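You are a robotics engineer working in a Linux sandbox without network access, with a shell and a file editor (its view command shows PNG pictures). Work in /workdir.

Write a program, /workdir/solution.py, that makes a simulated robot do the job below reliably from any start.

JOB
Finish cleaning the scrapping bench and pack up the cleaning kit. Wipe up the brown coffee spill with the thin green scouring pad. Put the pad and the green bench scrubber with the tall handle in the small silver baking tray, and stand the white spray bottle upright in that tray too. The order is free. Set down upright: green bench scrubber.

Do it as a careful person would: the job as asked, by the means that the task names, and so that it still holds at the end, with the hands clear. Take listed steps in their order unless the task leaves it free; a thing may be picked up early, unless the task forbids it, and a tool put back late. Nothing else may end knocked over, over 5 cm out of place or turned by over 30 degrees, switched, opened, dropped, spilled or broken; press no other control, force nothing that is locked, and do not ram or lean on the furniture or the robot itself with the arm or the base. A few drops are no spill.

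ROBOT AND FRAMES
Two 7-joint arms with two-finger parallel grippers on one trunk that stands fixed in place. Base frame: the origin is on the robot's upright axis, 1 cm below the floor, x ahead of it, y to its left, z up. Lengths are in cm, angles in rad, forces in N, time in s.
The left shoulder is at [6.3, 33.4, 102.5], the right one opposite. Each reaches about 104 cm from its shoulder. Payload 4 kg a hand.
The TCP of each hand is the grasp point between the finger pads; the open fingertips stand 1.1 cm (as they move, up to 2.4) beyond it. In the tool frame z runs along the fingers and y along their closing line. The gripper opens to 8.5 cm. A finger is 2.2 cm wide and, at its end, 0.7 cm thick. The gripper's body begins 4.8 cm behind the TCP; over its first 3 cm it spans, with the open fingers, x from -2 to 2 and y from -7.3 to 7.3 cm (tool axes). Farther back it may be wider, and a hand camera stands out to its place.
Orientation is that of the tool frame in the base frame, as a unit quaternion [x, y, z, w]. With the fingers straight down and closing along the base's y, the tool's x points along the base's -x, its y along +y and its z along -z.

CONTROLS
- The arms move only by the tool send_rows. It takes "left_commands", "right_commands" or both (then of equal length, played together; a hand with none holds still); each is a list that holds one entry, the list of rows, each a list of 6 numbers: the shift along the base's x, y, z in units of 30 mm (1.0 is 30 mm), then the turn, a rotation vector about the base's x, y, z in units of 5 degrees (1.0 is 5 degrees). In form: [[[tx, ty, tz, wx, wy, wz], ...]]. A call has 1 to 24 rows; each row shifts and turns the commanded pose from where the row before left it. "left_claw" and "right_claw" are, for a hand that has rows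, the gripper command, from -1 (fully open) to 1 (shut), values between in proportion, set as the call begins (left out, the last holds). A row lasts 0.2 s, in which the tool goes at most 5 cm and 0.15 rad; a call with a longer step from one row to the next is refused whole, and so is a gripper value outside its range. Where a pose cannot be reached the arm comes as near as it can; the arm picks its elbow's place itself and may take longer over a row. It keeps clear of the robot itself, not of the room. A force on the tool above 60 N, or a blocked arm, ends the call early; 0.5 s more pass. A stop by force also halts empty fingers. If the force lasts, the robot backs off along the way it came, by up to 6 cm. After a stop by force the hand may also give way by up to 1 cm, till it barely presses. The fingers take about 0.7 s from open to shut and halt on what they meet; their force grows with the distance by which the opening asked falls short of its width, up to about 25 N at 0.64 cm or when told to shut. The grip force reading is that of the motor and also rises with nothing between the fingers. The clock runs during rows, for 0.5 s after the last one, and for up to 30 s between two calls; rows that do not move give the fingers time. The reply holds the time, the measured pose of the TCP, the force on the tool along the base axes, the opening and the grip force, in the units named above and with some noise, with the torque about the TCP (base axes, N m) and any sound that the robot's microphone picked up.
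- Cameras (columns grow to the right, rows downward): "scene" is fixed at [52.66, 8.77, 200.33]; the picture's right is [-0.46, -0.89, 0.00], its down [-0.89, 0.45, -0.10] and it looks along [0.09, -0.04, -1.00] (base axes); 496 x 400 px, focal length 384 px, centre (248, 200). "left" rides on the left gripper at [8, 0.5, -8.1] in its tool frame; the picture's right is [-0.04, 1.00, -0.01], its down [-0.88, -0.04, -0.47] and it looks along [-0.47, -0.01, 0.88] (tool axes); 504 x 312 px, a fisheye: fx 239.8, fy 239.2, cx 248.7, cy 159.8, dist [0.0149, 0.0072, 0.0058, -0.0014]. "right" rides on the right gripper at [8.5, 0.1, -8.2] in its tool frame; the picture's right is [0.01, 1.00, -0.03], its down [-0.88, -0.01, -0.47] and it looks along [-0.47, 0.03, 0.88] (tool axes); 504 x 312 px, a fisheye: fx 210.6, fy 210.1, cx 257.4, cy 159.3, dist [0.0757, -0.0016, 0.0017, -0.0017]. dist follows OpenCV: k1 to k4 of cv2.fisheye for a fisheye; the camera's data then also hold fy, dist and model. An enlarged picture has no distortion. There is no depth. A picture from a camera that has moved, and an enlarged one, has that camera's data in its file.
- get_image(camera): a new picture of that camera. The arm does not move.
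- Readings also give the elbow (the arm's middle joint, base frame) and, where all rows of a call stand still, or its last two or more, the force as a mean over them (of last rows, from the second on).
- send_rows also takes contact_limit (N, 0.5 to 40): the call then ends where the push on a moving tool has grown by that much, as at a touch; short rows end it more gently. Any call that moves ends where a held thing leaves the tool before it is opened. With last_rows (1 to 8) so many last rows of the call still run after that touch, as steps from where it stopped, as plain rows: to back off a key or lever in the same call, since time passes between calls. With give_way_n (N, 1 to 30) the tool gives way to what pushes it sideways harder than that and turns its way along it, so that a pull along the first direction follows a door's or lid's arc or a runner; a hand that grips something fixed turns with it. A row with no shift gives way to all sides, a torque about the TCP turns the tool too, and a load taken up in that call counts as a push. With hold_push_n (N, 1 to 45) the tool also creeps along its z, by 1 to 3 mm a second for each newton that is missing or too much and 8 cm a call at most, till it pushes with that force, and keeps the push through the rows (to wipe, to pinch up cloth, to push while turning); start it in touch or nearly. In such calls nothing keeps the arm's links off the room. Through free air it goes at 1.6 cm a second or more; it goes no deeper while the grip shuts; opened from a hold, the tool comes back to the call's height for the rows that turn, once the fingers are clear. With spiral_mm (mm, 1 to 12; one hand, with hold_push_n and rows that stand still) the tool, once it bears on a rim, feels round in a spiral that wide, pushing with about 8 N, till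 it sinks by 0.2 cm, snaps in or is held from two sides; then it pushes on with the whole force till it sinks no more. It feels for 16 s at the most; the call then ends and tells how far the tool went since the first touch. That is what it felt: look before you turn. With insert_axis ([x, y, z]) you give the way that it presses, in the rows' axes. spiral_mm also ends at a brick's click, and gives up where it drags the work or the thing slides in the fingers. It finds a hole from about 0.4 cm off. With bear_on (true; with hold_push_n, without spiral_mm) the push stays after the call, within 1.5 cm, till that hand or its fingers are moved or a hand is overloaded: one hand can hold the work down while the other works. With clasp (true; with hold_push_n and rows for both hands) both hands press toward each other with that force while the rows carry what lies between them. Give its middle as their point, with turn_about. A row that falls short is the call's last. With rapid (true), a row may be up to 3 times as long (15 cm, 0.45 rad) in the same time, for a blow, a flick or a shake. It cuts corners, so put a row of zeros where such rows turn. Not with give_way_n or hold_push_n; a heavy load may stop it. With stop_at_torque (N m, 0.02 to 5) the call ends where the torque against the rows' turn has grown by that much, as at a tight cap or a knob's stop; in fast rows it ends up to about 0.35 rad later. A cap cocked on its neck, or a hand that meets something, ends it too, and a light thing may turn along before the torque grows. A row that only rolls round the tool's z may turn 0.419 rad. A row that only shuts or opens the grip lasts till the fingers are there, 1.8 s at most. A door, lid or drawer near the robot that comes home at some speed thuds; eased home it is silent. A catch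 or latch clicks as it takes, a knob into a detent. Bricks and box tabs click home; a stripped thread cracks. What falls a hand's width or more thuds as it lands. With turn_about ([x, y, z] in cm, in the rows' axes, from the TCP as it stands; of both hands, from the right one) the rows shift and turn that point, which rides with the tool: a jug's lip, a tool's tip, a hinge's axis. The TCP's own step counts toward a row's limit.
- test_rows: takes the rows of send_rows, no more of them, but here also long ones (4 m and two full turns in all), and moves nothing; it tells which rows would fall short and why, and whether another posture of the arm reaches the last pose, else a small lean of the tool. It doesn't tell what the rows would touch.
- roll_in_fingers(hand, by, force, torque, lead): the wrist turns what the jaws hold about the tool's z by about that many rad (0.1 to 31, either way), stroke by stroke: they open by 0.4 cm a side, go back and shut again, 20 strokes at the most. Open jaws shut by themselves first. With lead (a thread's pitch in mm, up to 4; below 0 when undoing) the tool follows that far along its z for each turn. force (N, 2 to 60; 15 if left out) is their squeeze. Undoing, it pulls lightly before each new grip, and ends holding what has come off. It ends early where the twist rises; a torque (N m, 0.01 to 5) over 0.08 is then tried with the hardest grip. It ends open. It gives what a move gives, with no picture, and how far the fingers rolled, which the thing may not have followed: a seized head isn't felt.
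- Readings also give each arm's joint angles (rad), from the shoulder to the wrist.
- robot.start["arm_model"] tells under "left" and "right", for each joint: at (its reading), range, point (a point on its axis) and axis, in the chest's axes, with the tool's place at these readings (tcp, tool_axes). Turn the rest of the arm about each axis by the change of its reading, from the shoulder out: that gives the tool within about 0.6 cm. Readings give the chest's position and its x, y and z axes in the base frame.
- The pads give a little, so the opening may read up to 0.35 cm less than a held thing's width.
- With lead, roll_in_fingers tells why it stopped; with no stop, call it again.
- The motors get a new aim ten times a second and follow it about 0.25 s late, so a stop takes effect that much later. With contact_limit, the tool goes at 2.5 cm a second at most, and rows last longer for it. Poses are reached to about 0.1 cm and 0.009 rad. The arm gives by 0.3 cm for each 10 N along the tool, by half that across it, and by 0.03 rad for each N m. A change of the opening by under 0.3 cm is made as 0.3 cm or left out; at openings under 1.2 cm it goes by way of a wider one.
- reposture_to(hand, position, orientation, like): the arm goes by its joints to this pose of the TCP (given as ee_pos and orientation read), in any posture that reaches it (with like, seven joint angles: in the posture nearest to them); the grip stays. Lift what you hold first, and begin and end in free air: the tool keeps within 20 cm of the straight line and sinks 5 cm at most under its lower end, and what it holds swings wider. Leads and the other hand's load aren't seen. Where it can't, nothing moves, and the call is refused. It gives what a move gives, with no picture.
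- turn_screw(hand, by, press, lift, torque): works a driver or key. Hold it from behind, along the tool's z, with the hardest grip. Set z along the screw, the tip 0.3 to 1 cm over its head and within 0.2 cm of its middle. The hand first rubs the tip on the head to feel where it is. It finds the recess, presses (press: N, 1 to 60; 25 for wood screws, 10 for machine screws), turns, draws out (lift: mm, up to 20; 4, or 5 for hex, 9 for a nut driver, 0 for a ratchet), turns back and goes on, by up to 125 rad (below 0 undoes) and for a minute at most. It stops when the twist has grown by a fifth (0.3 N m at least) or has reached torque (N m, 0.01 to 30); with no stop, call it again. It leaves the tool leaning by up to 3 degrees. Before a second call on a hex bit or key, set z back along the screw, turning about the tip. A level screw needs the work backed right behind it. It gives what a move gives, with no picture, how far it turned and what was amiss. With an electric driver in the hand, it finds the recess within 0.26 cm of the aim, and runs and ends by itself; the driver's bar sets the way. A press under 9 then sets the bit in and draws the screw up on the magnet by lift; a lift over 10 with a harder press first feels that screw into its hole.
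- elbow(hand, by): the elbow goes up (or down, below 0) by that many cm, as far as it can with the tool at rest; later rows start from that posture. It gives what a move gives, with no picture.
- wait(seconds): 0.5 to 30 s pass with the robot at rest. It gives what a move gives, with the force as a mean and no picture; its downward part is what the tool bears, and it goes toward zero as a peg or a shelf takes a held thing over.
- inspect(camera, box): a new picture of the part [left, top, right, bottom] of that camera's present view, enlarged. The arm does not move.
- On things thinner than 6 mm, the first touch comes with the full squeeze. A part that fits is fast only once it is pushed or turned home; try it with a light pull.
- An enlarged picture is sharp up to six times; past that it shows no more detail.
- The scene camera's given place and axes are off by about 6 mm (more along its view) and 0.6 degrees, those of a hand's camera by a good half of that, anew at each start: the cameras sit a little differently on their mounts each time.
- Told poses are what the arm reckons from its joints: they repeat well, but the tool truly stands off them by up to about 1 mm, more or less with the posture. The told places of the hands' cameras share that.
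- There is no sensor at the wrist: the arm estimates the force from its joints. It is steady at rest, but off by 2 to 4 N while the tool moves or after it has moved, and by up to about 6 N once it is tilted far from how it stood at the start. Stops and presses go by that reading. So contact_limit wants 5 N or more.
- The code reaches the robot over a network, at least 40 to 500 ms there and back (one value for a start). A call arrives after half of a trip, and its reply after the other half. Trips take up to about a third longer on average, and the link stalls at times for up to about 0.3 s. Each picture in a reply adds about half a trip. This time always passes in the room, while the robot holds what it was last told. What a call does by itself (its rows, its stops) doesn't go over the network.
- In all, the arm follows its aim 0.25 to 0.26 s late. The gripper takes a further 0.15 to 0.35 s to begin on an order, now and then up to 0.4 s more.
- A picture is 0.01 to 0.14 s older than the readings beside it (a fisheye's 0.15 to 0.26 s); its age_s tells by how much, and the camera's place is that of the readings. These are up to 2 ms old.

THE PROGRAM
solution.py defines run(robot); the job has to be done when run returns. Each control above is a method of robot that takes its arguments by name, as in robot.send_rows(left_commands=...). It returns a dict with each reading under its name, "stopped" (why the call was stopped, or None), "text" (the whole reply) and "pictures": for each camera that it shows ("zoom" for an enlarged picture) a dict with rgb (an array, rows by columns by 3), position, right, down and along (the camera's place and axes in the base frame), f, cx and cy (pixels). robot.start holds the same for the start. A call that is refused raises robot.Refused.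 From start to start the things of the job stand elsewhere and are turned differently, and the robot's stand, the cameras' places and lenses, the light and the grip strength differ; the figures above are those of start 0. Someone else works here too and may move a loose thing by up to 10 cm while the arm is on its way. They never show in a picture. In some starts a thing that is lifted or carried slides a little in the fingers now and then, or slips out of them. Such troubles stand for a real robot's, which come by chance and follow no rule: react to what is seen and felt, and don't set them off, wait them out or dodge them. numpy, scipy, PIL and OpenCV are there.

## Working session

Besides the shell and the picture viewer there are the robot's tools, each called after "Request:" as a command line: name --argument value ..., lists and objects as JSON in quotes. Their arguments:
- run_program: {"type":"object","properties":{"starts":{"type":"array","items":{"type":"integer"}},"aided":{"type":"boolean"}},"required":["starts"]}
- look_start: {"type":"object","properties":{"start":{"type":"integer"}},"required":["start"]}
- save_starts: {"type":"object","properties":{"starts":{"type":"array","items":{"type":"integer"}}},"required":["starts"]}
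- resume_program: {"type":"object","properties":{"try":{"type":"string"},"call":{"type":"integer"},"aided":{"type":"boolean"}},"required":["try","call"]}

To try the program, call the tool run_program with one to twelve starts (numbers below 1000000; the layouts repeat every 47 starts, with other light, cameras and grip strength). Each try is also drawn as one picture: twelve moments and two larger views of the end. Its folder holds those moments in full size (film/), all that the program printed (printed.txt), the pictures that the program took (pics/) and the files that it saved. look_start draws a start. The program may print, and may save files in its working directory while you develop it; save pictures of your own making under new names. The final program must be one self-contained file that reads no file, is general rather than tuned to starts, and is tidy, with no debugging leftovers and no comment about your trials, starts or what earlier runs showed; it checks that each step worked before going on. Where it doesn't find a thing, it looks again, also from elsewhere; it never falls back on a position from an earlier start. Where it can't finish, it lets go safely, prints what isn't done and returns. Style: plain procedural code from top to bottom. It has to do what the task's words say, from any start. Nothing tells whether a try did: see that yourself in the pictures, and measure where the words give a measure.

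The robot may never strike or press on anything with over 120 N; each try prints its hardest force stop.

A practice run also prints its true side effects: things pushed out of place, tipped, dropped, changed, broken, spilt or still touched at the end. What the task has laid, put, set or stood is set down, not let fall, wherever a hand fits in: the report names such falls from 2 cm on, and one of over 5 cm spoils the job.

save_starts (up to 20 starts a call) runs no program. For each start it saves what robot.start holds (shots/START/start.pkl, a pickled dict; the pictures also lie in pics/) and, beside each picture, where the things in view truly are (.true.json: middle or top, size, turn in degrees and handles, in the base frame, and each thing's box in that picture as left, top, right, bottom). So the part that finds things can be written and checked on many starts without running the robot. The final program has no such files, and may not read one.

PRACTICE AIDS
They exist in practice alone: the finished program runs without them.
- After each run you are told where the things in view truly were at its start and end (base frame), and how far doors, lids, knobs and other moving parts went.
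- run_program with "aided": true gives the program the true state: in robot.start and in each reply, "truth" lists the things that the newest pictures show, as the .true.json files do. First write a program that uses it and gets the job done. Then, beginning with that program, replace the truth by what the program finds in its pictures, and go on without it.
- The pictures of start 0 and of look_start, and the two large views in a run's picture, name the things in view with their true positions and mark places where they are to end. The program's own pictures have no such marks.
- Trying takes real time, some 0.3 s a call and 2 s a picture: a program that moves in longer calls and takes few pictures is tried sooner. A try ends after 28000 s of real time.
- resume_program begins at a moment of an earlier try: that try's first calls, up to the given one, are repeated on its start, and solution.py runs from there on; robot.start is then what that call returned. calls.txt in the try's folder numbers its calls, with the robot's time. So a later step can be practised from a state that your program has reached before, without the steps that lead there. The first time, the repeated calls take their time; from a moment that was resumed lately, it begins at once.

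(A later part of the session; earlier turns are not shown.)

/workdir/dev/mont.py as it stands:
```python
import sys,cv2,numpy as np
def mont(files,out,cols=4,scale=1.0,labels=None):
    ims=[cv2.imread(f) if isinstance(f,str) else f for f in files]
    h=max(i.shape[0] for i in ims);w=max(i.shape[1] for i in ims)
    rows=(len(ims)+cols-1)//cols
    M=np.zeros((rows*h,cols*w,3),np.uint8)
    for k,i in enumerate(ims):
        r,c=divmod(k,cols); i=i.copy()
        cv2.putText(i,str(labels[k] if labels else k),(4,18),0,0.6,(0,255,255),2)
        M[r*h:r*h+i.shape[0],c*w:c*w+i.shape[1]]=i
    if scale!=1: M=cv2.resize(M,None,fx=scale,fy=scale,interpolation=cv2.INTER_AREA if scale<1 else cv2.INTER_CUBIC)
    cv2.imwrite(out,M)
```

Request:
run_program --starts '[0]' --aided true

```text
start 0: the program ran to its end; ended at 8 s after 15 calls; force stops 0; side effects: scouring pad was laid on the spill, not wiped over it; picture: runs/003_start0/film.png
truly, at the start (base frame, cm): scouring pad middle [84.2, -5.9, 93.4], turned 164.0 degrees; baking tray middle [62.2, 25.4, 93.9], turned 24.0 degrees; bench scrubber middle [90.3, 11.6, 103.1], turned 59.0 degrees; sanitiser bottle middle [83.4, -25.4, 106.4], turned -67.0 degrees
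truly, at the end (base frame, cm): scouring pad middle [84.2, -5.9, 93.4], turned 164.0 degrees; baking tray middle [62.2, 25.4, 93.9], turned 24.0 degrees; bench scrubber middle [90.3, 11.6, 103.1], turned 59.0 degrees; sanitiser bottle middle [83.4, -25.4, 106.4], turned -67.0 degrees; sanitiser bottle trigger middle [82.0, -22.0, 115.5], turned to -0.0 degrees (shut 0.0, open 20.0)
truly, parts that move: sanitiser bottle trigger turns from 0 (shut) to 20 (open) degrees: -0 at the start, -0 to -0 on the way, -0 at the end
low a turn about the tool's z of": [1.222, -6.283], "right joints allow a turn about the tool's z of": [4.712, -1.222], 'chest position': [0.01, -0.01, 102.46], 'chest axes': [[1.0, 0.0, 0.0], [0.0, 1.0, 0.0], [0.0, 0.0, 1.0]], 'truth': [{'name': 'scouring pad', 'centre': [84.2, -5.9, 93.4], 'size': [15.0, 10.0, 0.9], 'yaw': 164.0, 'tilt': 0, 'foot_top_z': [93.0, 93.9]}, {'name': 'baking tray', 'centre': [62.2, 25.4, 93.9], 'size': [30.0, 22.0, 2.0], 'yaw': 24.0, 'tilt': 0, 'foot_top_z': [92.9, 94.9]}, {'name': 'bench scrubber', 'centre': [90.3, 11.6, 103.1], 'size': [17.0, 8.2, 20.6], 'yaw': 59.0, 'tilt': 0, 'foot_top_z': [92.8, 113.4]}, {'name': 'sanitiser bottle', 'centre': [83.4, -25.4, 106.4], 'size': [11.1, 5.8, 27.0], 'yaw': -67.0, 'tilt': 0, 'foot_top_z': [92.9, 119.9]}, {'name': 'sanitiser bottle trigger', 'centre': [82.0, -22.0, 115.5], 'handles': [[81.7, -21.4, 114.9]], 'moves': 'turns', 'axis': [-0.92, -0.39, 0.0], 'pivot': [82.1, -22.4, 117.7], 'now': -0.0, 'shut_open': [0.0, 20.0]}]} []
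0.8762681484222412 taken
1.72 times; it has an f, cx and cy of its own {'position': array([ 40.22,  18.04, 116.65]), 'right': array([0.0138, 0.9993, 0.0336]), 'down': array([ 0.032 , -0.034 ,  0.9989]), 'along': array([ 0.9994, -0.0127, -0.0324]), 'f': 413.6, 'cx': 236.6, 'cy': 273.6, 'age_s': 0.252, 'rgb': (504, 504, 3)}
0.8666439056396484 taken
1.71 times; it has an f, cx and cy of its own {'position': array([ 41.32, -15.09, 116.21]), 'right': array([-0.0303,  0.9995,  0.0054]), 'down': array([ 0.028 , -0.0045,  0.9996]), 'along': array([ 0.9991,  0.0303, -0.0278]), 'f': 360.2, 'cx': 257.7, 'cy': 272.6, 'age_s': 0.233, 'rgb': (504, 504, 3)}
t: 7.2
left_ee_pos: [58.41, 17.54, 112.35]
left_orientation: [0.001, 0.643, -0.002, 0.766]
left_contact_force: [-2.5, 1.7, 0.6]
left_torque: [0.44, 0.3, -0.42]
left_width: 8.52
left_grasp_force: 0.1
left_joint angles: [0.55, 0.564, -0.077, 2.436, 2.546, 1.649, 0.113]
left_elbow: [25.41, 21.71, 138.1]
right_ee_pos: [59.66, -15.13, 112.34]
right_orientation: [0.001, 0.643, 0.0, 0.766]
right_contact_force: [0.6, -1.5, 1.2]
right_torque: [-0.23, 0.39, 0.09]
right_width: 8.52
right_grasp_force: 0.0
right_joint angles: [0.494, 0.593, -0.213, 2.356, 2.51, 1.655, 0.216]
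right_elbow: [26.9, -22.4, 137.51]
left joints allow a turn about the tool's z of: [4.363, -3.84]
right joints allow a turn about the tool's z of: [3.84, -4.363]
chest position: [0.01, -0.01, 102.46]
chest axes: [[1.0, 0.0, 0.0], [0.0, 1.0, 0.0], [0.0, 0.0, 1.0]]
```

```bash
cd /workdir; ls runs/003_start0 runs/003_start0/*/; cut -c1-1500 runs/003_start0/printed.txt | head -30; cat runs/003_start0/calls.txt
```

```text
runs/003_start0:
calls.txt
film
film.png
pics
printed.txt
solution.py

runs/003_start0/film/:
00_0s.png
01_0s.png
02_7s.png
03_7s.png
04_7s.png
05_7s.png
06_8s.png
07_8s.png
08_8s.png
09_8s.png
10_8s.png
11_8s.png

runs/003_start0/pics/:
000_left.json
000_left.png
000_right.json
000_right.png
000_scene.json
000_scene.png
001_zoom.json
001_zoom.png
002_zoom.json
002_zoom.png
003_zoom.json
003_zoom.png
004_zoom.json
004_zoom.png
005_zoom.json
005_zoom.png
008_left.json
008_left.png
009_zoom.json
009_zoom.png
010_right.json
010_right.png
011_zoom.json
011_zoom.png
014_left.json
014_left.png
015_right.json
015_right.png
016_scene.json
016_scene.png
[{'name': 'scouring pad', 'centre': [84.2, -5.9, 93.4], 'size': [15.0, 10.0, 0.9], 'yaw': 164.0, 'tilt': 0, 'foot_top_z': [93.0, 93.9]}, {'name': 'baking tray', 'centre': [62.2, 25.4, 93.9], 'size': [30.0, 22.0, 2.0], 'yaw': 24.0, 'tilt': 0, 'foot_top_z': [92.9, 94.9]}, {'name': 'bench scrubber', 'centre': [90.3, 11.6, 103.1], 'size': [17.0, 8.2, 20.6], 'yaw': 59.0, 'tilt': 0, 'foot_top_z': [92.8, 113.4]}, {'name': 'sanitiser bottle', 'centre': [83.4, -25.4, 106.4], 'size': [11.1, 5.8, 27.0], 'yaw': -67.0, 'tilt': 0, 'foot_top_z': [92.9, 119.9]}]
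['Refused', 'start']
6.05 times; it has an f, cx and cy of its own {'position': array([ 52.66,   8.77, 200.33]), 'right': array([-0.4567, -0.8896,  0.    ]), 'down': array([-0.8855,  0.4546, -0.0962]), 'along': array([ 0.0856, -0.0439, -0.9954]), 'f': 2324.0, 'cx': 683.5, 'cy': 696.0, 'age_s': 0.033, 'rgb': (400, 496, 3)}
6.05 times; it has an f, cx and cy of its own {'position': array([ 52.66,   8.77, 200.33]), 'right': array([-0.4567, -0.8896,  0.    ]), 'down': array([-0.8855,  0.4546, -0.0962]), 'along': array([ 0.0856, -0.0439, -0.9954]), 'f': 2324.0, 'cx': 260.1, 'cy': 696.0, 'age_s': 0.05, 'rgb': (400, 496, 3)}
4.96 times; it has an f, cx and cy of its own {'position': array([ 52.66,   8.77, 200.33]), 'right': array([-0.4567, -0.8896,  0.    ]), 'down': array([-0.8855,  0.4546, -0.0962]), 'along': array([ 0.0856, -0.0439, -0.9954]), 'f': 1905.7, 'cx': -49.6, 'cy': 854.7, 'age_s': 0.054, 'rgb': (400, 496, 3)}
8.86 times; it has an f, cx and cy of its own {'position': array([ 52.66,   8.77, 200.33]), 'right': array([-0.4567, -0.8896,  0.    ]), 'down': array([-0.8855,  0.4546, -0.0962]), 'along': array([ 0.0856, -0.0439, -0.9954]), 'f': 3403.0, 'cx': -327.7, 'cy': 381.6, 'age_s': 0.037, 'rgb': (400, 496, 3)}
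3.01 times; it has an f, cx and cy of its own {'position': array([ 52.66,   8.77, 200.33]), 'right': array([-0.4567, -0.8896,  0.    ]), 'down': array([-0.8855,  0.4546, -0.0962]), 'along': array([ 0.0856, -0.0439, -0.9954]), 'f': 1155.0, 'cx': 459.9, 'cy': 90.3, 'age_s': 0.044, 'rgb': (400, 496, 3)}
{'stopped': None, 'text': 'right hand would fall short: row 1, 2, 3 (row 1: joint 6 at its end (1 is at the shoulder); short by 6.4 cm and 0.035 rad; no clear posture reaches the last pose from here)', 'right hand would fall short': 'row 1, 2, 3 (row 1: joint 6 at its end (1 is at the shoulder); short by 6.4 cm and 0.035 rad; no clear posture reaches the last pose from here)', 'truth': [{'name': 'scouring pad', 'centre': [84.2, -5.9, 93.4], 'size': [15.0, 10.0, 0.9], 'yaw': 164.0, 'tilt': 0, 'foot_top_z': [93.0, 93.9]}, {'name': 'baking tray', 'centre': [62.2, 25.4, 93.9], 'size': [30.0, 22.0, 2.0], 'yaw': 24.0, 'tilt': 0, 'foot_top_z': [92.9, 94.9]}, {'name': 'bench scrubber', 'centre': [90.3, 11.6, 103.1], 'size': [17.0, 8.2, 20.6], 'yaw': 59.0, 'tilt': 0, 'foot_top_z': [92.8, 113.4]}, {'name': 'sanitiser bottle', 'centre': [83.4, -25.4, 106.4], 'size': [11.1, 5.8, 27.0], 'yaw': -67.0, 'tilt': 0, 'foot_top_z': [92.9, 119.9]}], 'pictures': {}}
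5.4856202602386475 {'stopped': None, 'text': "t: 3.9\nleft_ee_pos: [51.22, 17.52, 119.48]\nleft_orientation: [-0.001, 0.867, -0.001, 0.499]\nleft_contact_force: [-2.1, 1.1, -0.1]\nleft_torque: [0.05, -0.06, -0.22]\nleft_width: 8.52\nleft_grasp_force: 0.0\nleft_joint angles: [0.489, -0.141, -0.169, 2.002, 1.047, 0.637, 1.799]\nleft_elbow: [0.88, 36.29, 144.11]\nright_ee_pos: [52.45, -15.12, 119.62]\nright_orientation: [-0.001, 0.865, 0.0, 0.502]\nright_contact_force: [0.8, -0.9, 0.4]\nright_torque: [-0.1, 0.33, 0.26]\nright_width: 8.52\nright_grasp_force: 0.2\nright_joint angles: [0.524, -0.08, -0.192, 1.953, 1.1, 0.681, 1.731]\nright_elbow: [3.27, -35.21, 144.41]\nleft joints allow a turn about the tool's z of: [1.222, -6.283]\nright joints allow a turn about the tool's z of: [4.712, -1.222]\nchest position: [0.01, -0.01, 102.46]\nchest axes: [[1.0, 0.0, 0.0], [0.0, 1.0, 0.0], [0.0, 0.0, 1.0]]", 't': 3.9, 'left_ee_pos': [51.22, 17.52, 119.48], 'left_orientation': [-0.001, 0.867, -0.001, 0.499], 'left_contact_force': [-2.1, 1.1, -0.1], 'left_torque': [0.05, -0.06, -0.22], 'left_width': 8.52, 'left_grasp_force': 0.0, 'left_joint angles': [0.489, -0.141, -0.169, 2.002, 1.047, 0.637, 1.799], 'left_elbow': [0.88, 36.29, 144.11], 'right_ee_pos': [52.45, -15.12, 119.62], 'right_orientation': [-0.001, 0.865, 0.0, 0.502], 'right_contact_force': [0.8, -0.9, 0.4], 'right_torque': [-0.1, 0.33, 0.26], 'right_width': 8.52, 'right_grasp_force': 0.2, 'right_joint angles': [0.524, -0.08, -0.1
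0.8762681484222412 taken
1.72 times; it has an f, cx and cy of its own {'position': array([ 40.22,  18.04, 116.65]), 'right': array([0.0138, 0.9993, 0.0336]), 'down': array([ 0.032 , -0.034 ,  0.9989]), 'along': array([ 0.9994, -0.0127, -0.0324]), 'f': 413.6, 'cx': 236.6, 'cy': 273.6, 'age_s': 0.252, 'rgb': (504, 504, 3)}
0.8666439056396484 taken
1.71 times; it has an f, cx and cy of its own {'position': array([ 41.32, -15.09, 116.21]), 'right': array([-0.0303,  0.9995,  0.0054]), 'down': array([ 0.028 , -0.0045,  0.9996]), 'along': array([ 0.9991,  0.0303, -0.0278]), 'f': 360.2, 'cx': 257.7, 'cy': 272.6, 'age_s': 0.233, 'rgb': (504, 504, 3)}
t: 7.2
left_ee_pos: [58.41, 17.54, 112.35]
left_orientation: [0.001, 0.643, -0.002, 0.766]
left_contact_force: [-2.5, 1.7, 0.6]
left_torque: [0.44, 0.3, -0.42]
left_width: 8.52
left_grasp_force: 0.1
left_joint angles: [0.55, 0.564, -0.077, 2.436, 2.546, 1.649, 0.113]
left_elbow: [25.41, 21.71, 138.1]
right_ee_pos: [59.66, -15.13, 112.34]
right_orientation: [0.001, 0.643, 0.0, 0.766]
right_contact_force: [0.6, -1.5, 1.2]
right_torque: [-0.23, 0.39, 0.09]
right_width: 8.52
right_grasp_force: 0.0
right_joint angles: [0.494, 0.593, -0.213, 2.356, 2.51, 1.655, 0.216]
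right_elbow: [26.9, -22.4, 137.51]
1 0.1 s inspect
2 0.2 s inspect
3 0.4 s inspect
4 0.5 s inspect
5 0.7 s inspect
6 0.8 s test_rows
7 3.9 s send_rows
8 4.0 s get_image
9 4.2 s inspect
10 4.3 s get_image
11 4.5 s inspect
12 7.2 s send_rows
13 7.3 s get_image
14 7.4 s get_image
15 7.6 s get_image
```

View /workdir/runs/003_start0/film.png

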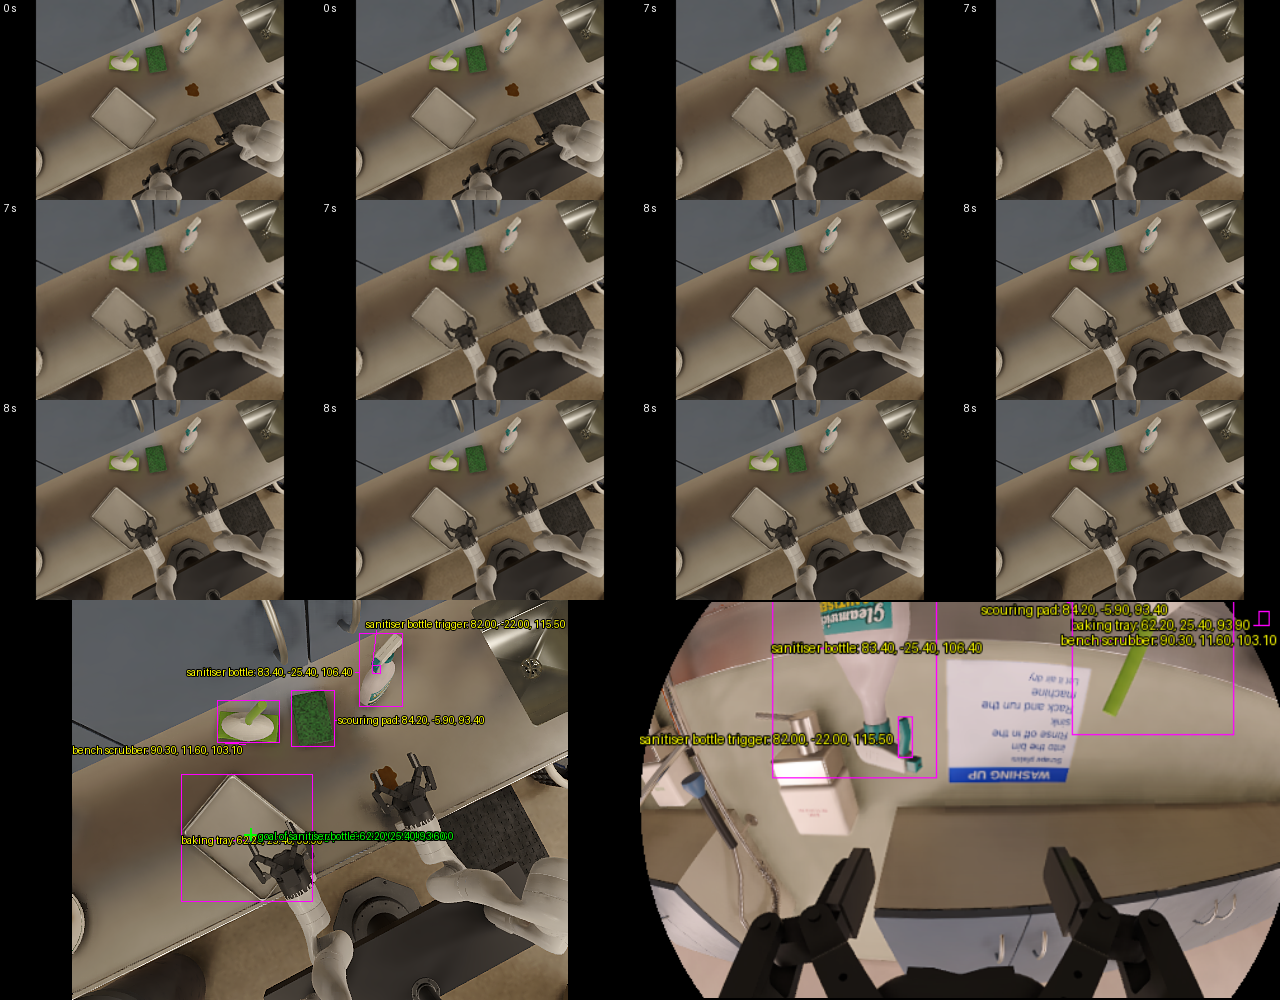

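```bash
cd /workdir/dev; python3 -c "
from mont import mont
p='../runs/003_start0/pics/'
mont([p+f for f in ['001_zoom.png','002_zoom.png','003_zoom.png','004_zoom.png','005_zoom.png','009_zoom.png','011_zoom.png','008_left.png','010_right.png','014_left.png','015_right.png']],'m0.png')
"
```

```text
(no output)
```

View /workdir/dev/m0.png

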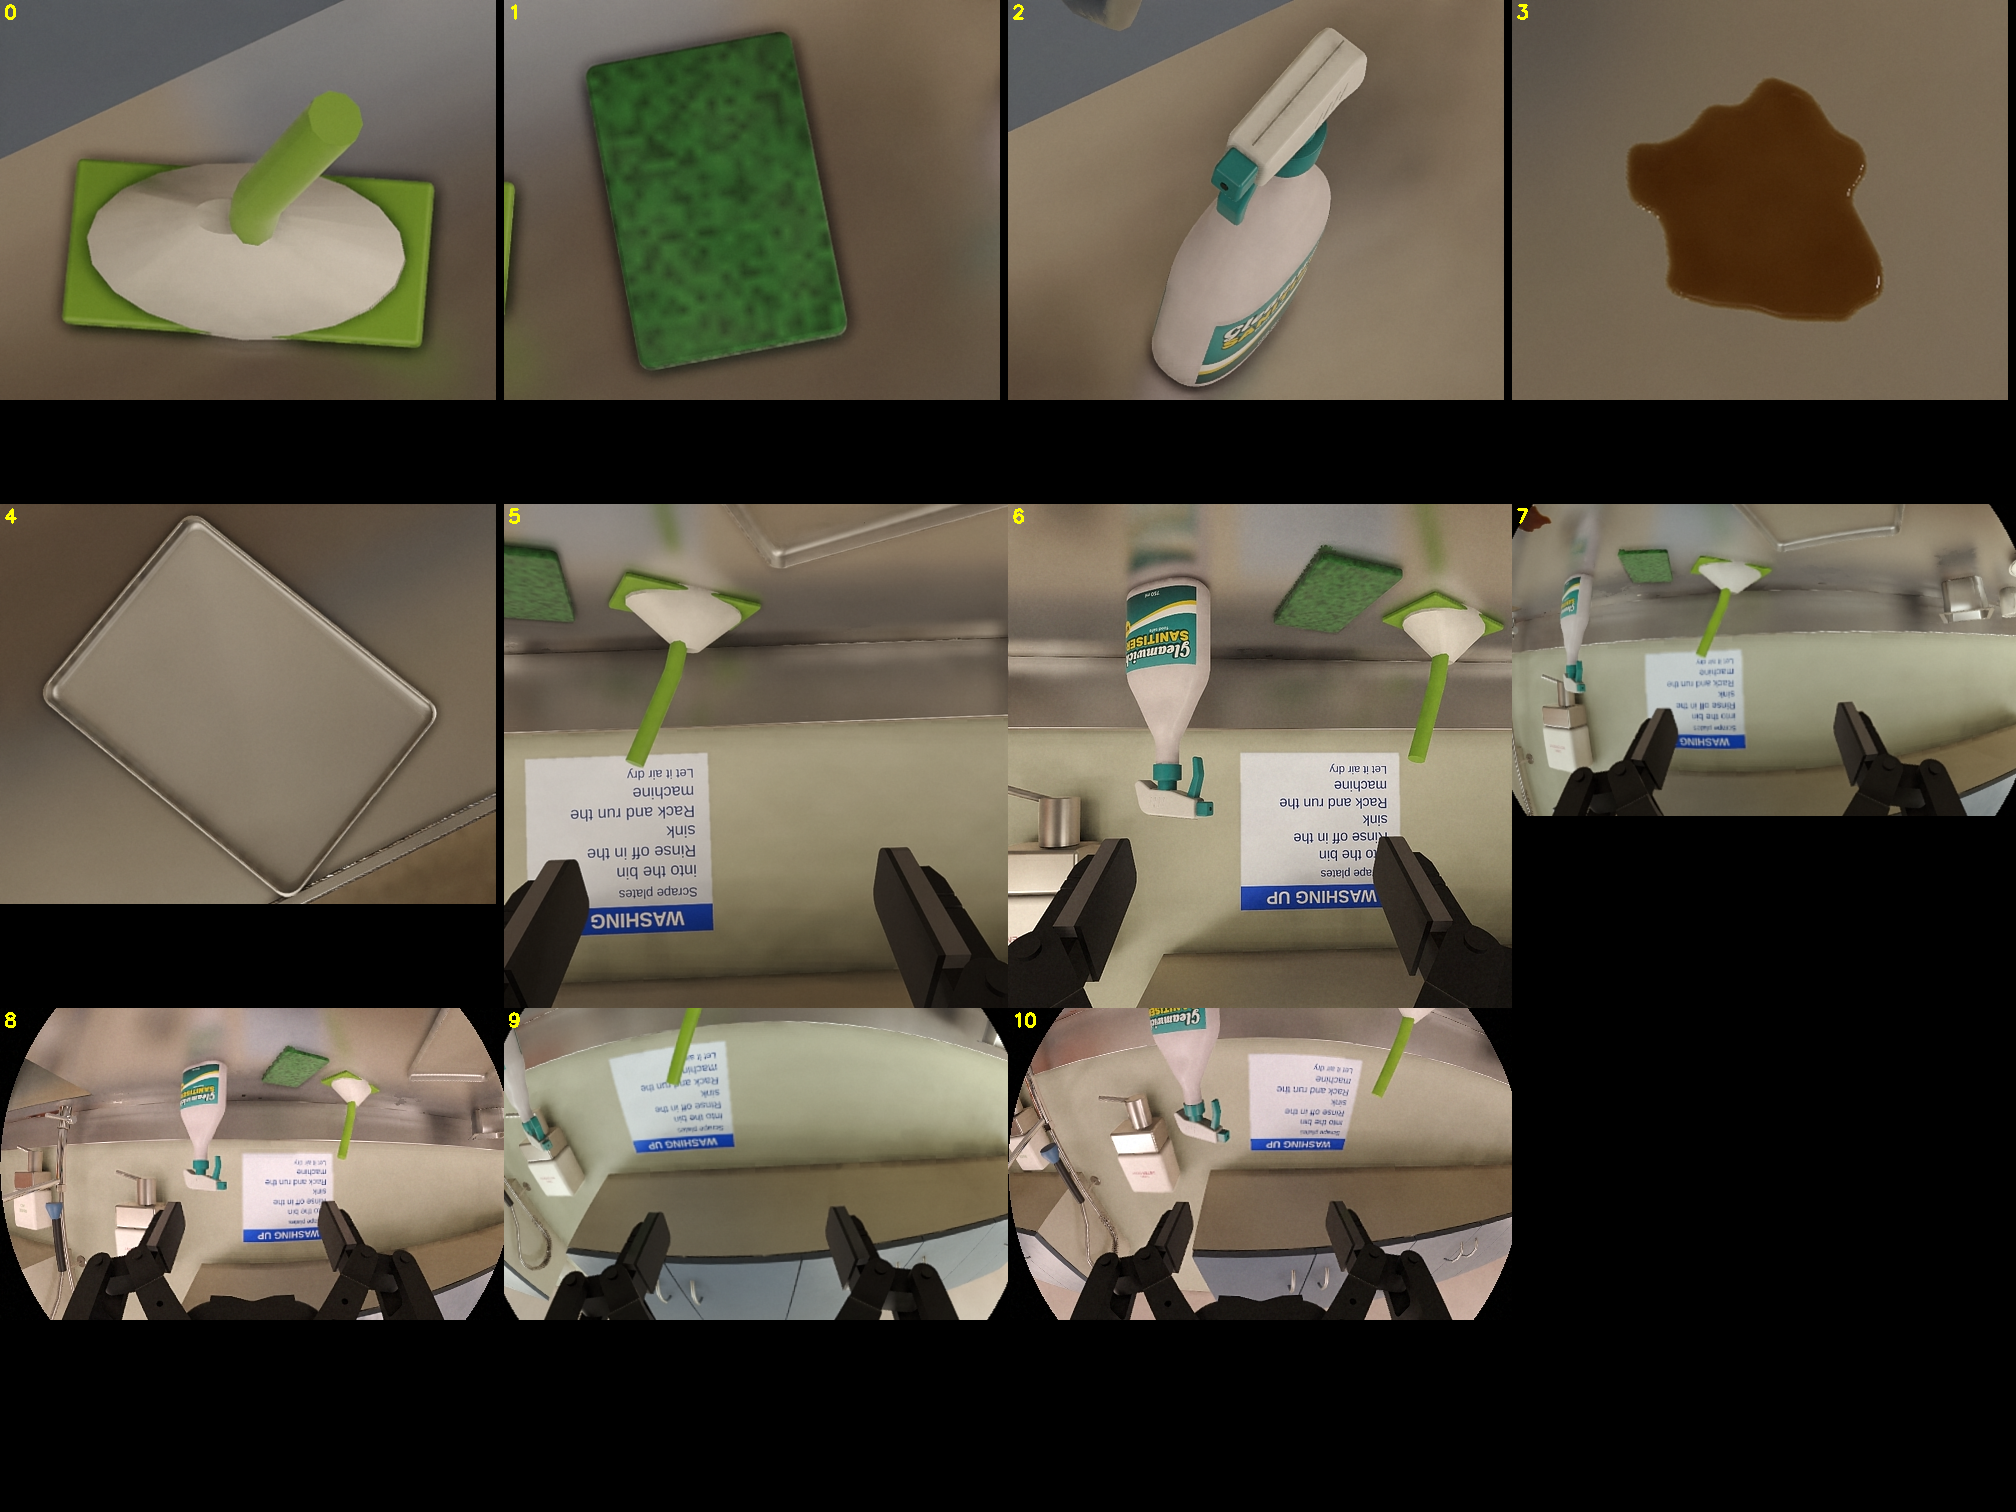

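```bash
cd /workdir/dev; cat > util.py <<'E'
import json,pickle,cv2,numpy as np,glob,os
from mont import mont
def shot(i):
    d=pickle.load(open(f'/workdir/shots/{i}/start.pkl','rb'))
    T={}
    for c in ('left','right','scene'):
        for th in json.load(open(f'/workdir/shots/{i}/pics/000_{c}.true.json'))['things']:
            T[th['name'].split()[-1]]=th
    return d,T
def loadpic(path):
    j=json.load(open(path[:-4]+'.json'))
    p={k:(np.array(v) if isinstance(v,list) else v) for k,v in j.items()}
    p['rgb']=cv2.imread(path)[:,:,::-1].copy()
    return p
def project(p,P):
    d=np.asarray(P,float)-p['position']
    x,y,z=d@p['right'],d@p['down'],d@p['along']
    if p.get('model')=='fisheye':
        r=np.hypot(x,y)+1e-9; th=np.arctan2(r,z); k=p['dist']
        td=th*(1+k[0]*th**2+k[1]*th**4+k[2]*th**6+k[3]*th**8)
        return np.stack([p['cx']+p['f']*td*x/r,p['cy']+p['fy']*td*y/r],-1)
    z=np.maximum(z,1e-3)
    return np.stack([p['cx']+p['f']*x/z,p['cy']+p.get('fy',p['f'])*y/z],-1)
def ortho(p,z,xr=(0,125),yr=(-120,90),res=0.45):
    xs=np.arange(xr[1],xr[0],-res);ys=np.arange(yr[1],yr[0],-res)
    X,Y=np.meshgrid(xs,ys,indexing='ij')
    uv=project(p,np.stack([X,Y,np.full_like(X,z)],-1)).astype(np.float32)
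    return cv2.remap(p['rgb'],uv[...,0],uv[...,1],cv2.INTER_LINEAR)
E
python3 -c "
from util import *
ims=[]
for i in range(30):
    d,T=shot(i)
    im=ortho(d['pictures']['scene'],T['tray']['foot_top_z'][0],res=0.525)[:,:,::-1].copy()
    for y in (33.4,-33.4):
        c=(int((90-y)/.525),int((125-6.3)/.525))
        cv2.circle(im,c,3,(0,0,255),-1); cv2.circle(im,c,int(70/.525),(0,0,255),1); cv2.circle(im,c,int(95/.525),(255,0,0),1)
    ims.append(im)
mont(ims,'m0.png',cols=5)
"
```

```text
(no output)
```

View /workdir/dev/m0.png

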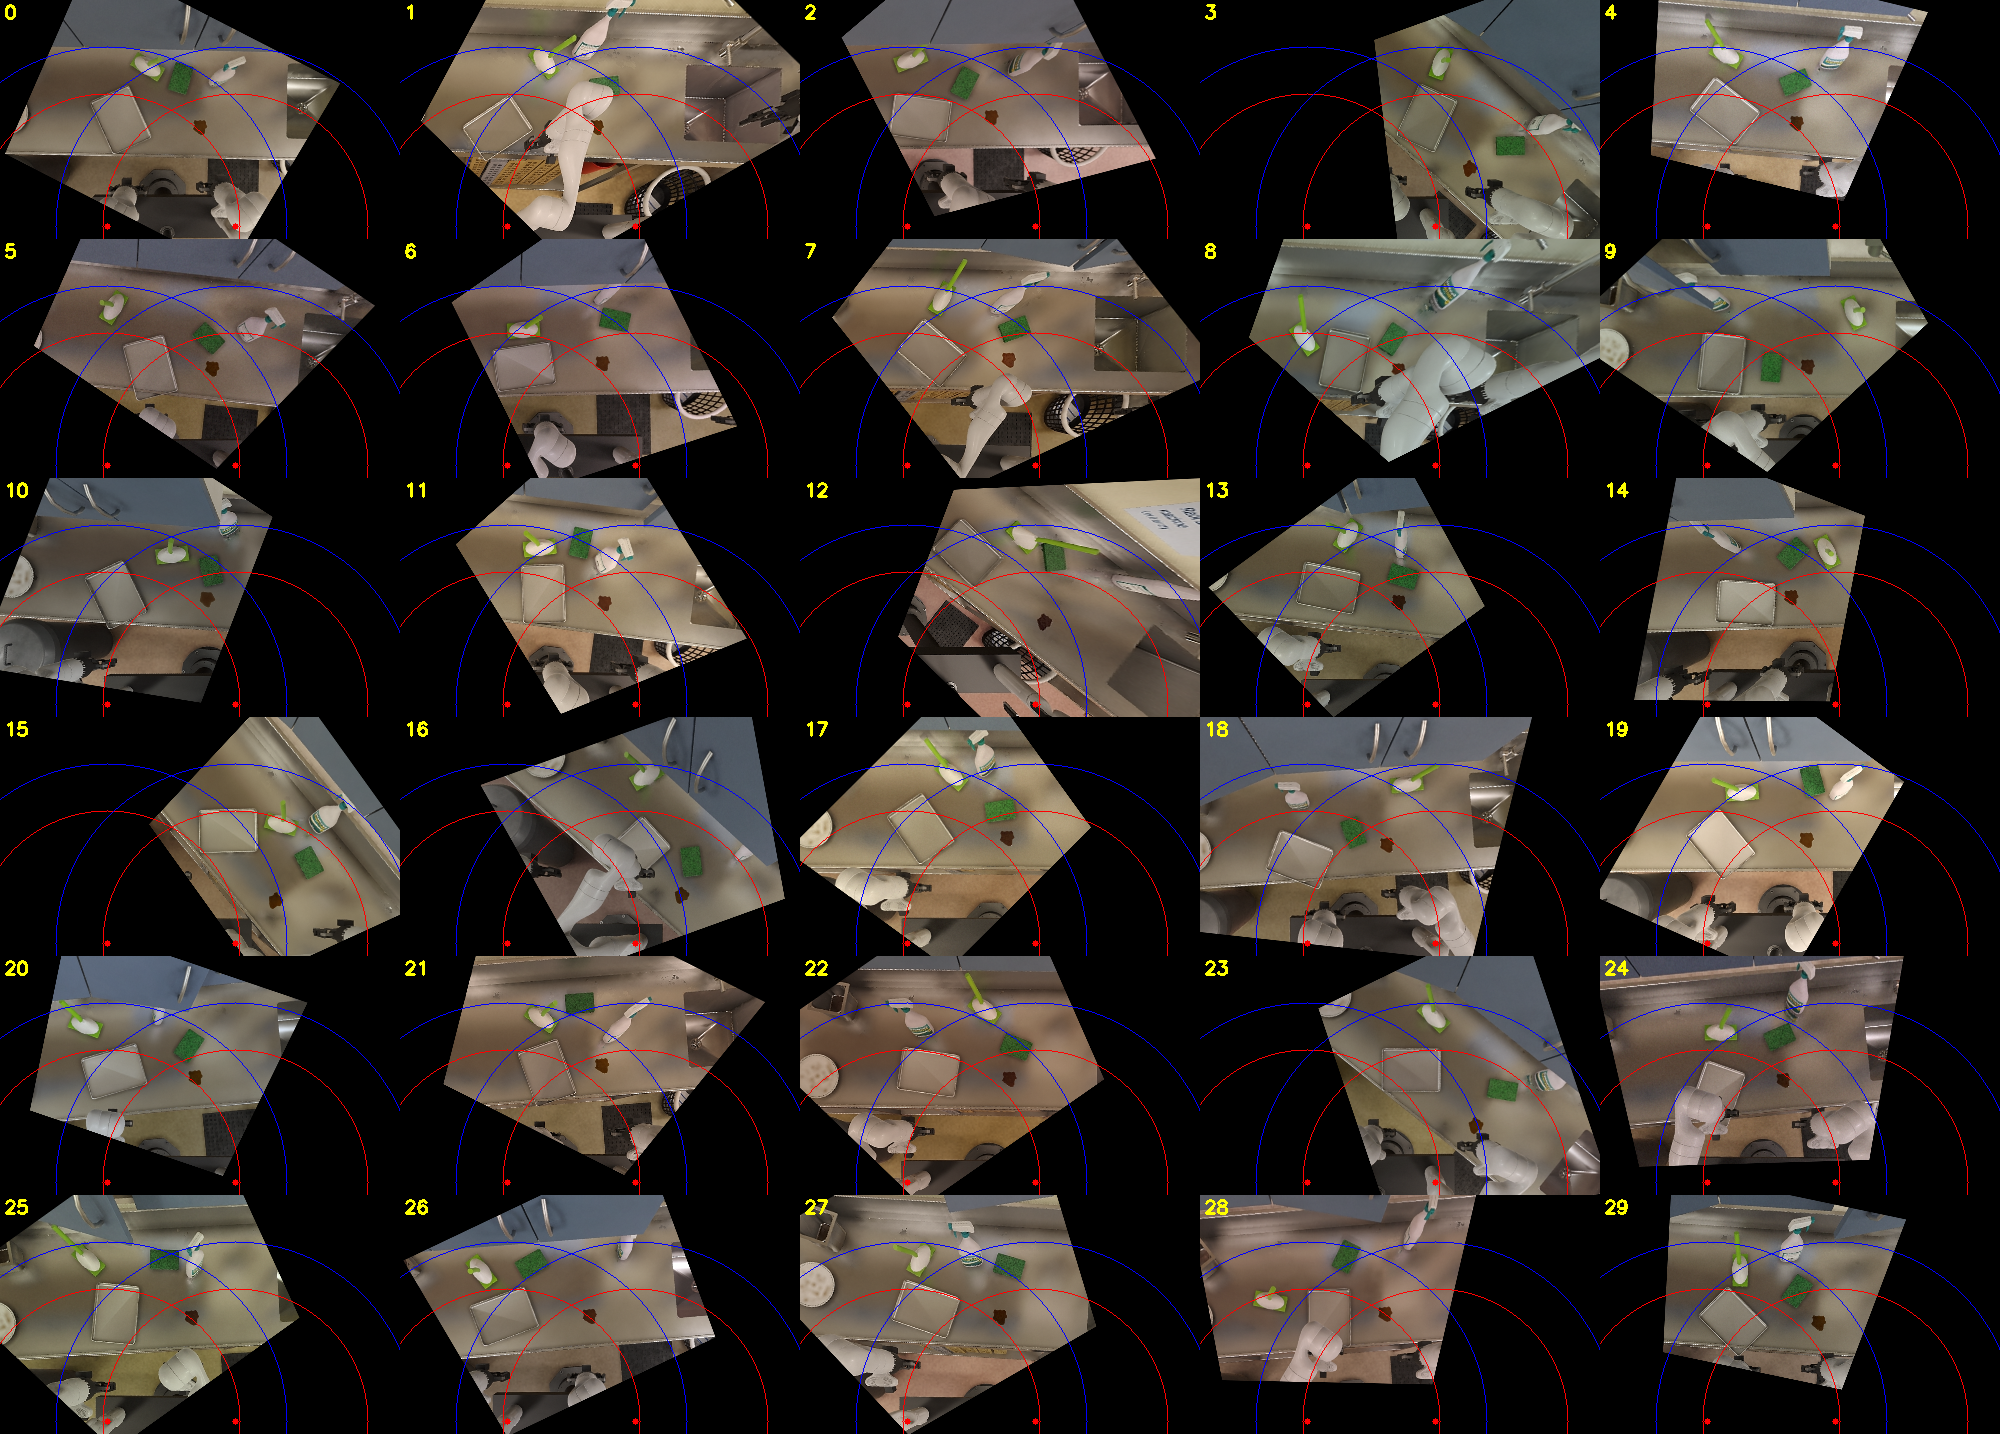

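```bash
cd /workdir/dev; cat > base0.py <<'E'
import numpy as np, time, pickle, cv2
from scipy.spatial.transform import Rotation as Rot
S={}
def tool(az,pitch,roll=0.0):
    a,p=np.radians(az),np.radians(pitch)
    z=np.array([np.cos(p)*np.cos(a),np.cos(p)*np.sin(a),-np.sin(p)])
    x=np.array([np.sin(p)*np.cos(a),np.sin(p)*np.sin(a),np.cos(p)])
    return np.column_stack([x,np.cross(z,x),z])@Rot.from_euler('z',roll,degrees=True).as_matrix()
def note(r,tag=''):
    if 'left_ee_pos' in r: S['r']=r
    if 'truth' in r:
        for t in r['truth']: S.setdefault('T',{})[t['name'].split()[-1]]=t
    return r
def pose(h):
    r=S['r']; return np.array(r[h+'_ee_pos']),Rot.from_quat(r[h+'_orientation']).as_matrix()
def show(h,tag,things=('pad',)):
    r=S['r']
    print(tag,'t',r['t'],r[h+'_ee_pos'],'F',r[h+'_contact_force'],'w',r[h+'_width'],r[h+'_grasp_force'],'q',r[h+'_joint angles'],'el',r[h+'_elbow'],r['stopped'],[(n,S['T'][n]['centre'],S['T'][n].get('yaw'),S['T'][n].get('tilt')) for n in things if n in S.get('T',{})])
def move(robot,h,p=None,R=None,step=3.0,turn=0.12,claw=None,still=0,**kw):
    p0,R0=pose(h)
    d=np.zeros(3) if p is None else np.asarray(p,float)-p0
    w=np.zeros(3) if R is None else Rot.from_matrix(R@R0.T).as_rotvec()
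    n=max(1,int(np.ceil(max(np.linalg.norm(d)/step,np.linalg.norm(w)/turn))))
    rows=[list(map(float,np.r_[d/n/3,np.degrees(w)/n/5]))]*n+[[0.0]*6]*still
    if claw is not None: kw[h+'_claw']=claw
    for i in range(0,len(rows),24):
        r=note(robot.send_rows(**{h+'_commands':[rows[i:i+24]]},**kw))
        if r['stopped']: break
    return r
def rel(robot,h,d,**kw):
    return move(robot,h,pose(h)[0]+np.array(d,float),**kw)
def repost(robot,h,p,R,like=None):
    kw={} if like is None else {'like':like}
    return note(robot.reposture_to(hand=h,position=list(map(float,p)),orientation=list(map(float,Rot.from_matrix(R).as_quat())),**kw))
def project(p,P):
    d=np.asarray(P,float)-p['position']
    x,y,z=d@p['right'],d@p['down'],d@p['along']
    return np.stack([p['cx']+p['f']*x/z,p['cy']+p['f']*y/z],-1)
def zoom(robot,P,half):
    u,v=project(robot.start['pictures']['scene'],P)
    return note(robot.inspect(camera='scene',box=[max(0,int(u-half*1.24)),max(0,int(v-half)),min(496,int(u+half*1.24)),min(400,int(v+half))]))
E
cat base0.py - > ../solution.py <<'E'
def run(robot):
    note(robot.start); h='right'
    t=time.time()
    repost(robot,h,[50,-20,115],tool(15,70),like=[0.3,0.2,0,1.5,0,1.2,0]); show(h,'repost'); print(time.time()-t)
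    robot.get_image(camera=h)
    c=np.array(S['T']['pad']['centre']); R=tool(22,65)
    move(robot,h,c+[0,0,4],R,claw=-0.7); show(h,'above')
    robot.get_image(camera=h)
    r=rel(robot,h,[0,0,-3.5],step=0.25,contact_limit=6); show(h,'touch'); print(r['text'])
    r=rel(robot,h,[0,0,0],still=3); show(h,'still')
    r=rel(robot,h,[0,0,0],still=3,hold_push_n=8); show(h,'hold'); print(r['text'])
    r=rel(robot,h,[-8,0,0],step=1,hold_push_n=8); show(h,'drag')
    robot.get_image(camera=h)
    r=rel(robot,h,[-6,0,0],step=1); show(h,'drag plain')
    zoom(robot,[65,-14,93],70)
    r=rel(robot,h,[-12,-1,0],step=1); show(h,'drag plain')
    zoom(robot,[60,-14,93],70)
    r=rel(robot,h,[0,-18,0],step=1); show(h,'drag plain')
    zoom(robot,[60,-14,93],50)
    r=move(robot,h,None,tool(60,65)); show(h,'turn')
    r=rel(robot,h,[0,0,3]); show(h,'up')
    c=np.array(S['T']['pad']['centre'])
    move(robot,h,c+[0,0,4],tool(60,90)); show(h,'above')
    r=rel(robot,h,[0,0,-3.5],step=0.25,contact_limit=6); show(h,'touch')
    r=rel(robot,h,[0,0,0],still=8,hold_push_n=10,claw=1); show(h,'pinch')
    robot.get_image(camera=h)
    r=rel(robot,h,[0,0,3]); show(h,'up')
    robot.get_image(camera=h)
E
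```

```text
(no output)
```

Request:
run_program --starts '[4]' --aided true

```text
start 4: the program ran to its end; ended at 46 s after 23 calls; force stops 1, the hardest at 60 N; side effects: none; picture: runs/004_start4/film.png
truly, at the start (base frame, cm): scouring pad middle [81.5, -12.7, 93.1], turned 112.0 degrees; baking tray middle [65.8, 24.0, 93.6], turned 52.0 degrees; bench scrubber middle [95.6, 23.7, 102.8], turned -118.0 degrees; sanitiser bottle middle [91.4, -30.4, 106.1], turned -92.0 degrees
truly, at the end (base frame, cm): scouring pad middle [66.2, -13.4, 93.1], turned 110.0 degrees; baking tray middle [65.8, 24.0, 93.6], turned 52.0 degrees; bench scrubber middle [95.6, 23.7, 102.8], turned -118.0 degrees; sanitiser bottle middle [91.4, -30.4, 106.1], turned -92.0 degrees; sanitiser bottle trigger middle [91.6, -26.7, 115.2], turned to -0.0 degrees (shut 0.0, open 20.0)
truly, parts that move: sanitiser bottle trigger turns from 0 (shut) to 20 (open) degrees: -0 at the start, -0 to -0 on the way, -0 at the end
oints allow a turn about the tool's z of: [3.491, -3.142]
chest position: [-0.02, -0.0, 102.49]
chest axes: [[1.0, 0.0, 0.0002], [0.0, 1.0, 0.0], [-0.0002, 0.0, 1.0]]
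drag t 21.2 [74.87, -12.41, 94.94] F [7.6, -1.2, 14.2] w 7.41 3.7 q [0.257, 0.747, -0.033, 1.175, -0.019, 0.756, 0.117] el [33.79, -26.32, 133.4] None [('pad', [76.3, -12.8, 92.9], 111.0, 0)]
drag plain t 23.5 [70.56, -12.48, 95.16] F [1.4, -2.0, 2.2] w 7.28 1.0 q [0.278, 0.648, -0.03, 1.358, -0.01, 0.67, 0.093] el [30.61, -26.61, 136.0] stopped in row 6 (right hand): the force on the tool passed its limit at 60 N (the readings are from after the stop); the commanded pose is now the measured one [('pad', [72.8, -12.9, 93.0], 111.0, 0)]
drag plain t 27.4 [58.64, -13.54, 95.04] F [3.1, 0.2, 1.8] w 7.25 0.0 q [0.347, 0.408, -0.01, 1.789, 0.017, 0.478, 0.014] el [21.92, -27.79, 141.11] None [('pad', [66.3, -13.5, 93.1], 110.0, 0)]
drag plain t 32.1 [58.64, -31.45, 95.03] F [2.2, -1.0, 0.0] w 7.25 0.1 q [-0.267, 0.375, -0.243, 1.861, -0.195, 0.492, 0.593] el [20.61, -37.61, 141.71] None [('pad', [66.3, -13.5, 93.1], 110.0, 0)]
turn t 34.5 [58.61, -31.5, 95.03] F [1.8, -1.3, 2.3] w 7.25 0.0 q [-0.552, 0.562, -0.524, 1.606, -0.173, 0.864, 1.274] el [24.47, -45.11, 138.29] None [('pad', [66.3, -13.5, 93.1], 110.0, 0)]
up t 35.4 [58.62, -31.51, 98.03] F [2.8, -0.8, 1.5] w 7.19 0.1 q [-0.553, 0.524, -0.527, 1.557, -0.18, 0.942, 1.251] el [23.31, -44.39, 139.11] None [('pad', [66.3, -13.5, 93.1], 110.0, 0)]
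above t 37.6 [66.37, -13.43, 97.1] F [2.9, -0.5, 0.7] w 7.25 0.1 q [0.227, 0.89, -0.258, 0.737, 0.199, 1.539, 0.648] el [37.9, -26.21, 129.1] None [('pad', [66.3, -13.5, 93.1], 110.0, 0)]
touch t 40.7 [66.35, -13.48, 94.92] F [2.1, -1.2, 2.5] w 7.25 0.3 q [0.22, 0.89, -0.258, 0.806, 0.201, 1.464, 0.641] el [37.91, -26.41, 129.09] stopped in row 12 (right hand): the force on the tool changed by as much as was asked; the commanded pose now lies on the row's line, as far along as the tool got [('pad', [66.3, -13.5, 93.0], 110.0, 0)]
pinch t 44.4 [66.48, -13.48, 95.58] F [3.4, -1.7, 10.2] w 0.0 16.9 q [0.223, 0.89, -0.257, 0.784, 0.201, 1.485, 0.642] el [37.9, -26.31, 129.11] None [('pad', [66.3, -13.4, 92.9], 110.0, 0)]
up t 45.8 [66.27, -13.48, 97.81] F [2.2, -1.7, 0.4] w 0.0 19.7 q [0.229, 0.883, -0.255, 0.728, 0.197, 1.553, 0.648] el [37.69, -26.19, 129.31] stopped in row 1 (right hand): the held thing left the tool; the commanded pose is now the measured one [('pad', [66.2, -13.4, 93.1], 110.0, 0)]
```

```bash
cd /workdir; grep -v -e '^left' -e '^chest' runs/004_start4/printed.txt | cut -c1-400 | head -34; ls runs/004_start4/pics/*.png; cd dev; python3 -c "
from util import *
f=sorted(glob.glob('../runs/004_start4/pics/*.png'))[3:]
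mont(f,'m0.png')"
```

```text
repost t 8.4 [49.97, -20.02, 114.97] F [1.5, -1.2, 1.8] w 8.53 0.1 q [0.358, 0.089, 0.079, 1.494, -0.003, 1.21, -0.016] el [9.7, -32.21, 144.39] None [('pad', [81.5, -12.7, 93.1], 112.0, 0)]
15.001660585403442
above t 12.3 [81.57, -12.7, 97.14] F [2.0, -2.1, 0.0] w 7.25 0.1 q [0.229, 0.941, -0.031, 0.695, -0.035, 1.075, 0.147] el [39.2, -25.8, 127.3] None [('pad', [81.5, -12.7, 93.1], 112.0, 0)]
touch t 15.8 [81.6, -12.76, 95.22] F [0.7, -1.5, 2.7] w 7.25 0.3 q [0.225, 0.944, -0.035, 0.754, -0.035, 1.009, 0.15] el [39.29, -25.89, 127.21] stopped in row 11 (right hand): the force on the tool changed by as much as was asked; the commanded pose now lies on the row's line, as far along as the tool got [('pad', [81.5, -12.7, 93.0], 112.0, 0)]
t: 15.8
right_ee_pos: [81.6, -12.76, 95.22]
right_orientation: [0.959, 0.184, 0.214, -0.04]
right_contact_force: [0.7, -1.5, 2.7]
right_torque: [0.2, 0.33, 0.04]
right_width: 7.25
right_grasp_force: 0.3
right_joint angles: [0.225, 0.944, -0.035, 0.754, -0.035, 1.009, 0.15]
right_elbow: [39.29, -25.89, 127.21]
right joints allow a turn about the tool's z of: [3.491, -3.142]
stopped in row 11 (right hand): the force on the tool changed by as much as was asked; the commanded pose now lies on the row's line, as far along as the tool got
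still t 17.3 [81.6, -12.76, 95.22] F [1.0, -1.7, 3.3] w 7.25 0.9 q [0.225, 0.944, -0.035, 0.754, -0.035, 1.009, 0.15] el [39.29, -25.89, 127.21] None [('pad', [81.5, -12.7, 93.0], 112.0, 0)]
hold t 18.9 [81.75, -12.68, 95.1] F [0.3, -2.5, 6.5] w 7.28 1.0 q [0.227, 0.948, -0.035, 0.752, -0.035, 1.005, 0.15] el [39.4, -25.9, 127.1] None [('pad', [81.7, -12.7, 93.0], 112.0, 0)]
t: 18.9
right_ee_pos: [81.75, -12.68, 95.1]
right_orientation: [0.958, 0.183, 0.215, -0.04]
right_contact_force: [0.3, -2.5, 6.5]
right_mean force: [0.07, -2.57, 5.71]
right_torque: [0.26, 0.29, 0.06]
right_width: 7.28
right_grasp_force: 1.0
right_joint angles: [0.227, 0.948, -0.035, 0.752, -0.035, 1.005, 0.15]
right_elbow: [39.4, -25.9, 127.1]
right joints allow a turn about the tool's z of: [3.491, -3.142]
drag t 21.2 [74.87, -12.41, 94.94] F [7.6, -1.2, 14.2] w 7.41 3.7 q [0.257, 0.747, -0.033, 1.175, -0.019, 0.756, 0.117] el [33.79, -26.32, 133.4] None [('pad', [76.3, -12.8, 92.9], 111.0, 0)]
drag plain t 23.5 [70.56, -12.48, 95.16] F [1.4, -2.0, 2.2] w 7.28 1.0 q [0.278, 0.648, -0.03, 1.358, -0.01, 0.67, 0.093] el [30.61, -26.61, 136.0] stopped in row 6 (right hand): the force on the tool passed its limit at 60 N (the readings are from after the stop); the commanded pose is now the measured one [('pad', [72.8, -12.9, 93.0], 111.0, 0)]
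drag plain t 27.4 [58.64, -13.54, 95.04] F [3.1, 0.2, 1.8] w 7.25 0.0 q [0.347, 0.408, -0.01, 1.789, 0.017, 0.478, 0.014] el [21.92, -27.79, 141.11] None [('pad', [66.3, -13.5, 93.1], 110.0, 0)]
drag plain t 32.1 [58.64, -31.45, 95.03] F [2.2, -1.0, 0.0] w 7.25 0.1 q [-0.267, 0.375, -0.243, 1.861, -0.195, 0.492, 0.593] el [20.61, -37.61, 141.71] None [('pad', [66.3, -13.5, 93.1], 110.0, 0)]
turn t 34.5 [58.61, -31.5, 95.03] F [1.8, -1.3, 2.3] w 7.25 0.0 q [-0.552, 0.562, -0.524, 1.606, -0.173, 0.864, 1.274] el [24.47, -45.11, 138.29] None [('pad', [66.3, -13.5, 93.1], 110.0, 0)]
up t 35.4 [58.62, -31.51, 98.03] F [2.8, -0.8, 1.5] w 7.19 0.1 q [-0.553, 0.524, -0.527, 1.557, -0.18, 0.942, 1.251] el [23.31, -44.39, 139.11] None [('pad', [66.3, -13.5, 93.1], 110.0, 0)]
runs/004_start4/pics/000_left.png
runs/004_start4/pics/000_right.png
runs/004_start4/pics/000_scene.png
runs/004_start4/pics/003_right.png
runs/004_start4/pics/005_right.png
runs/004_start4/pics/012_right.png
runs/004_start4/pics/014_zoom.png
runs/004_start4/pics/017_zoom.png
runs/004_start4/pics/019_zoom.png
runs/004_start4/pics/028_right.png
runs/004_start4/pics/030_right.png
```

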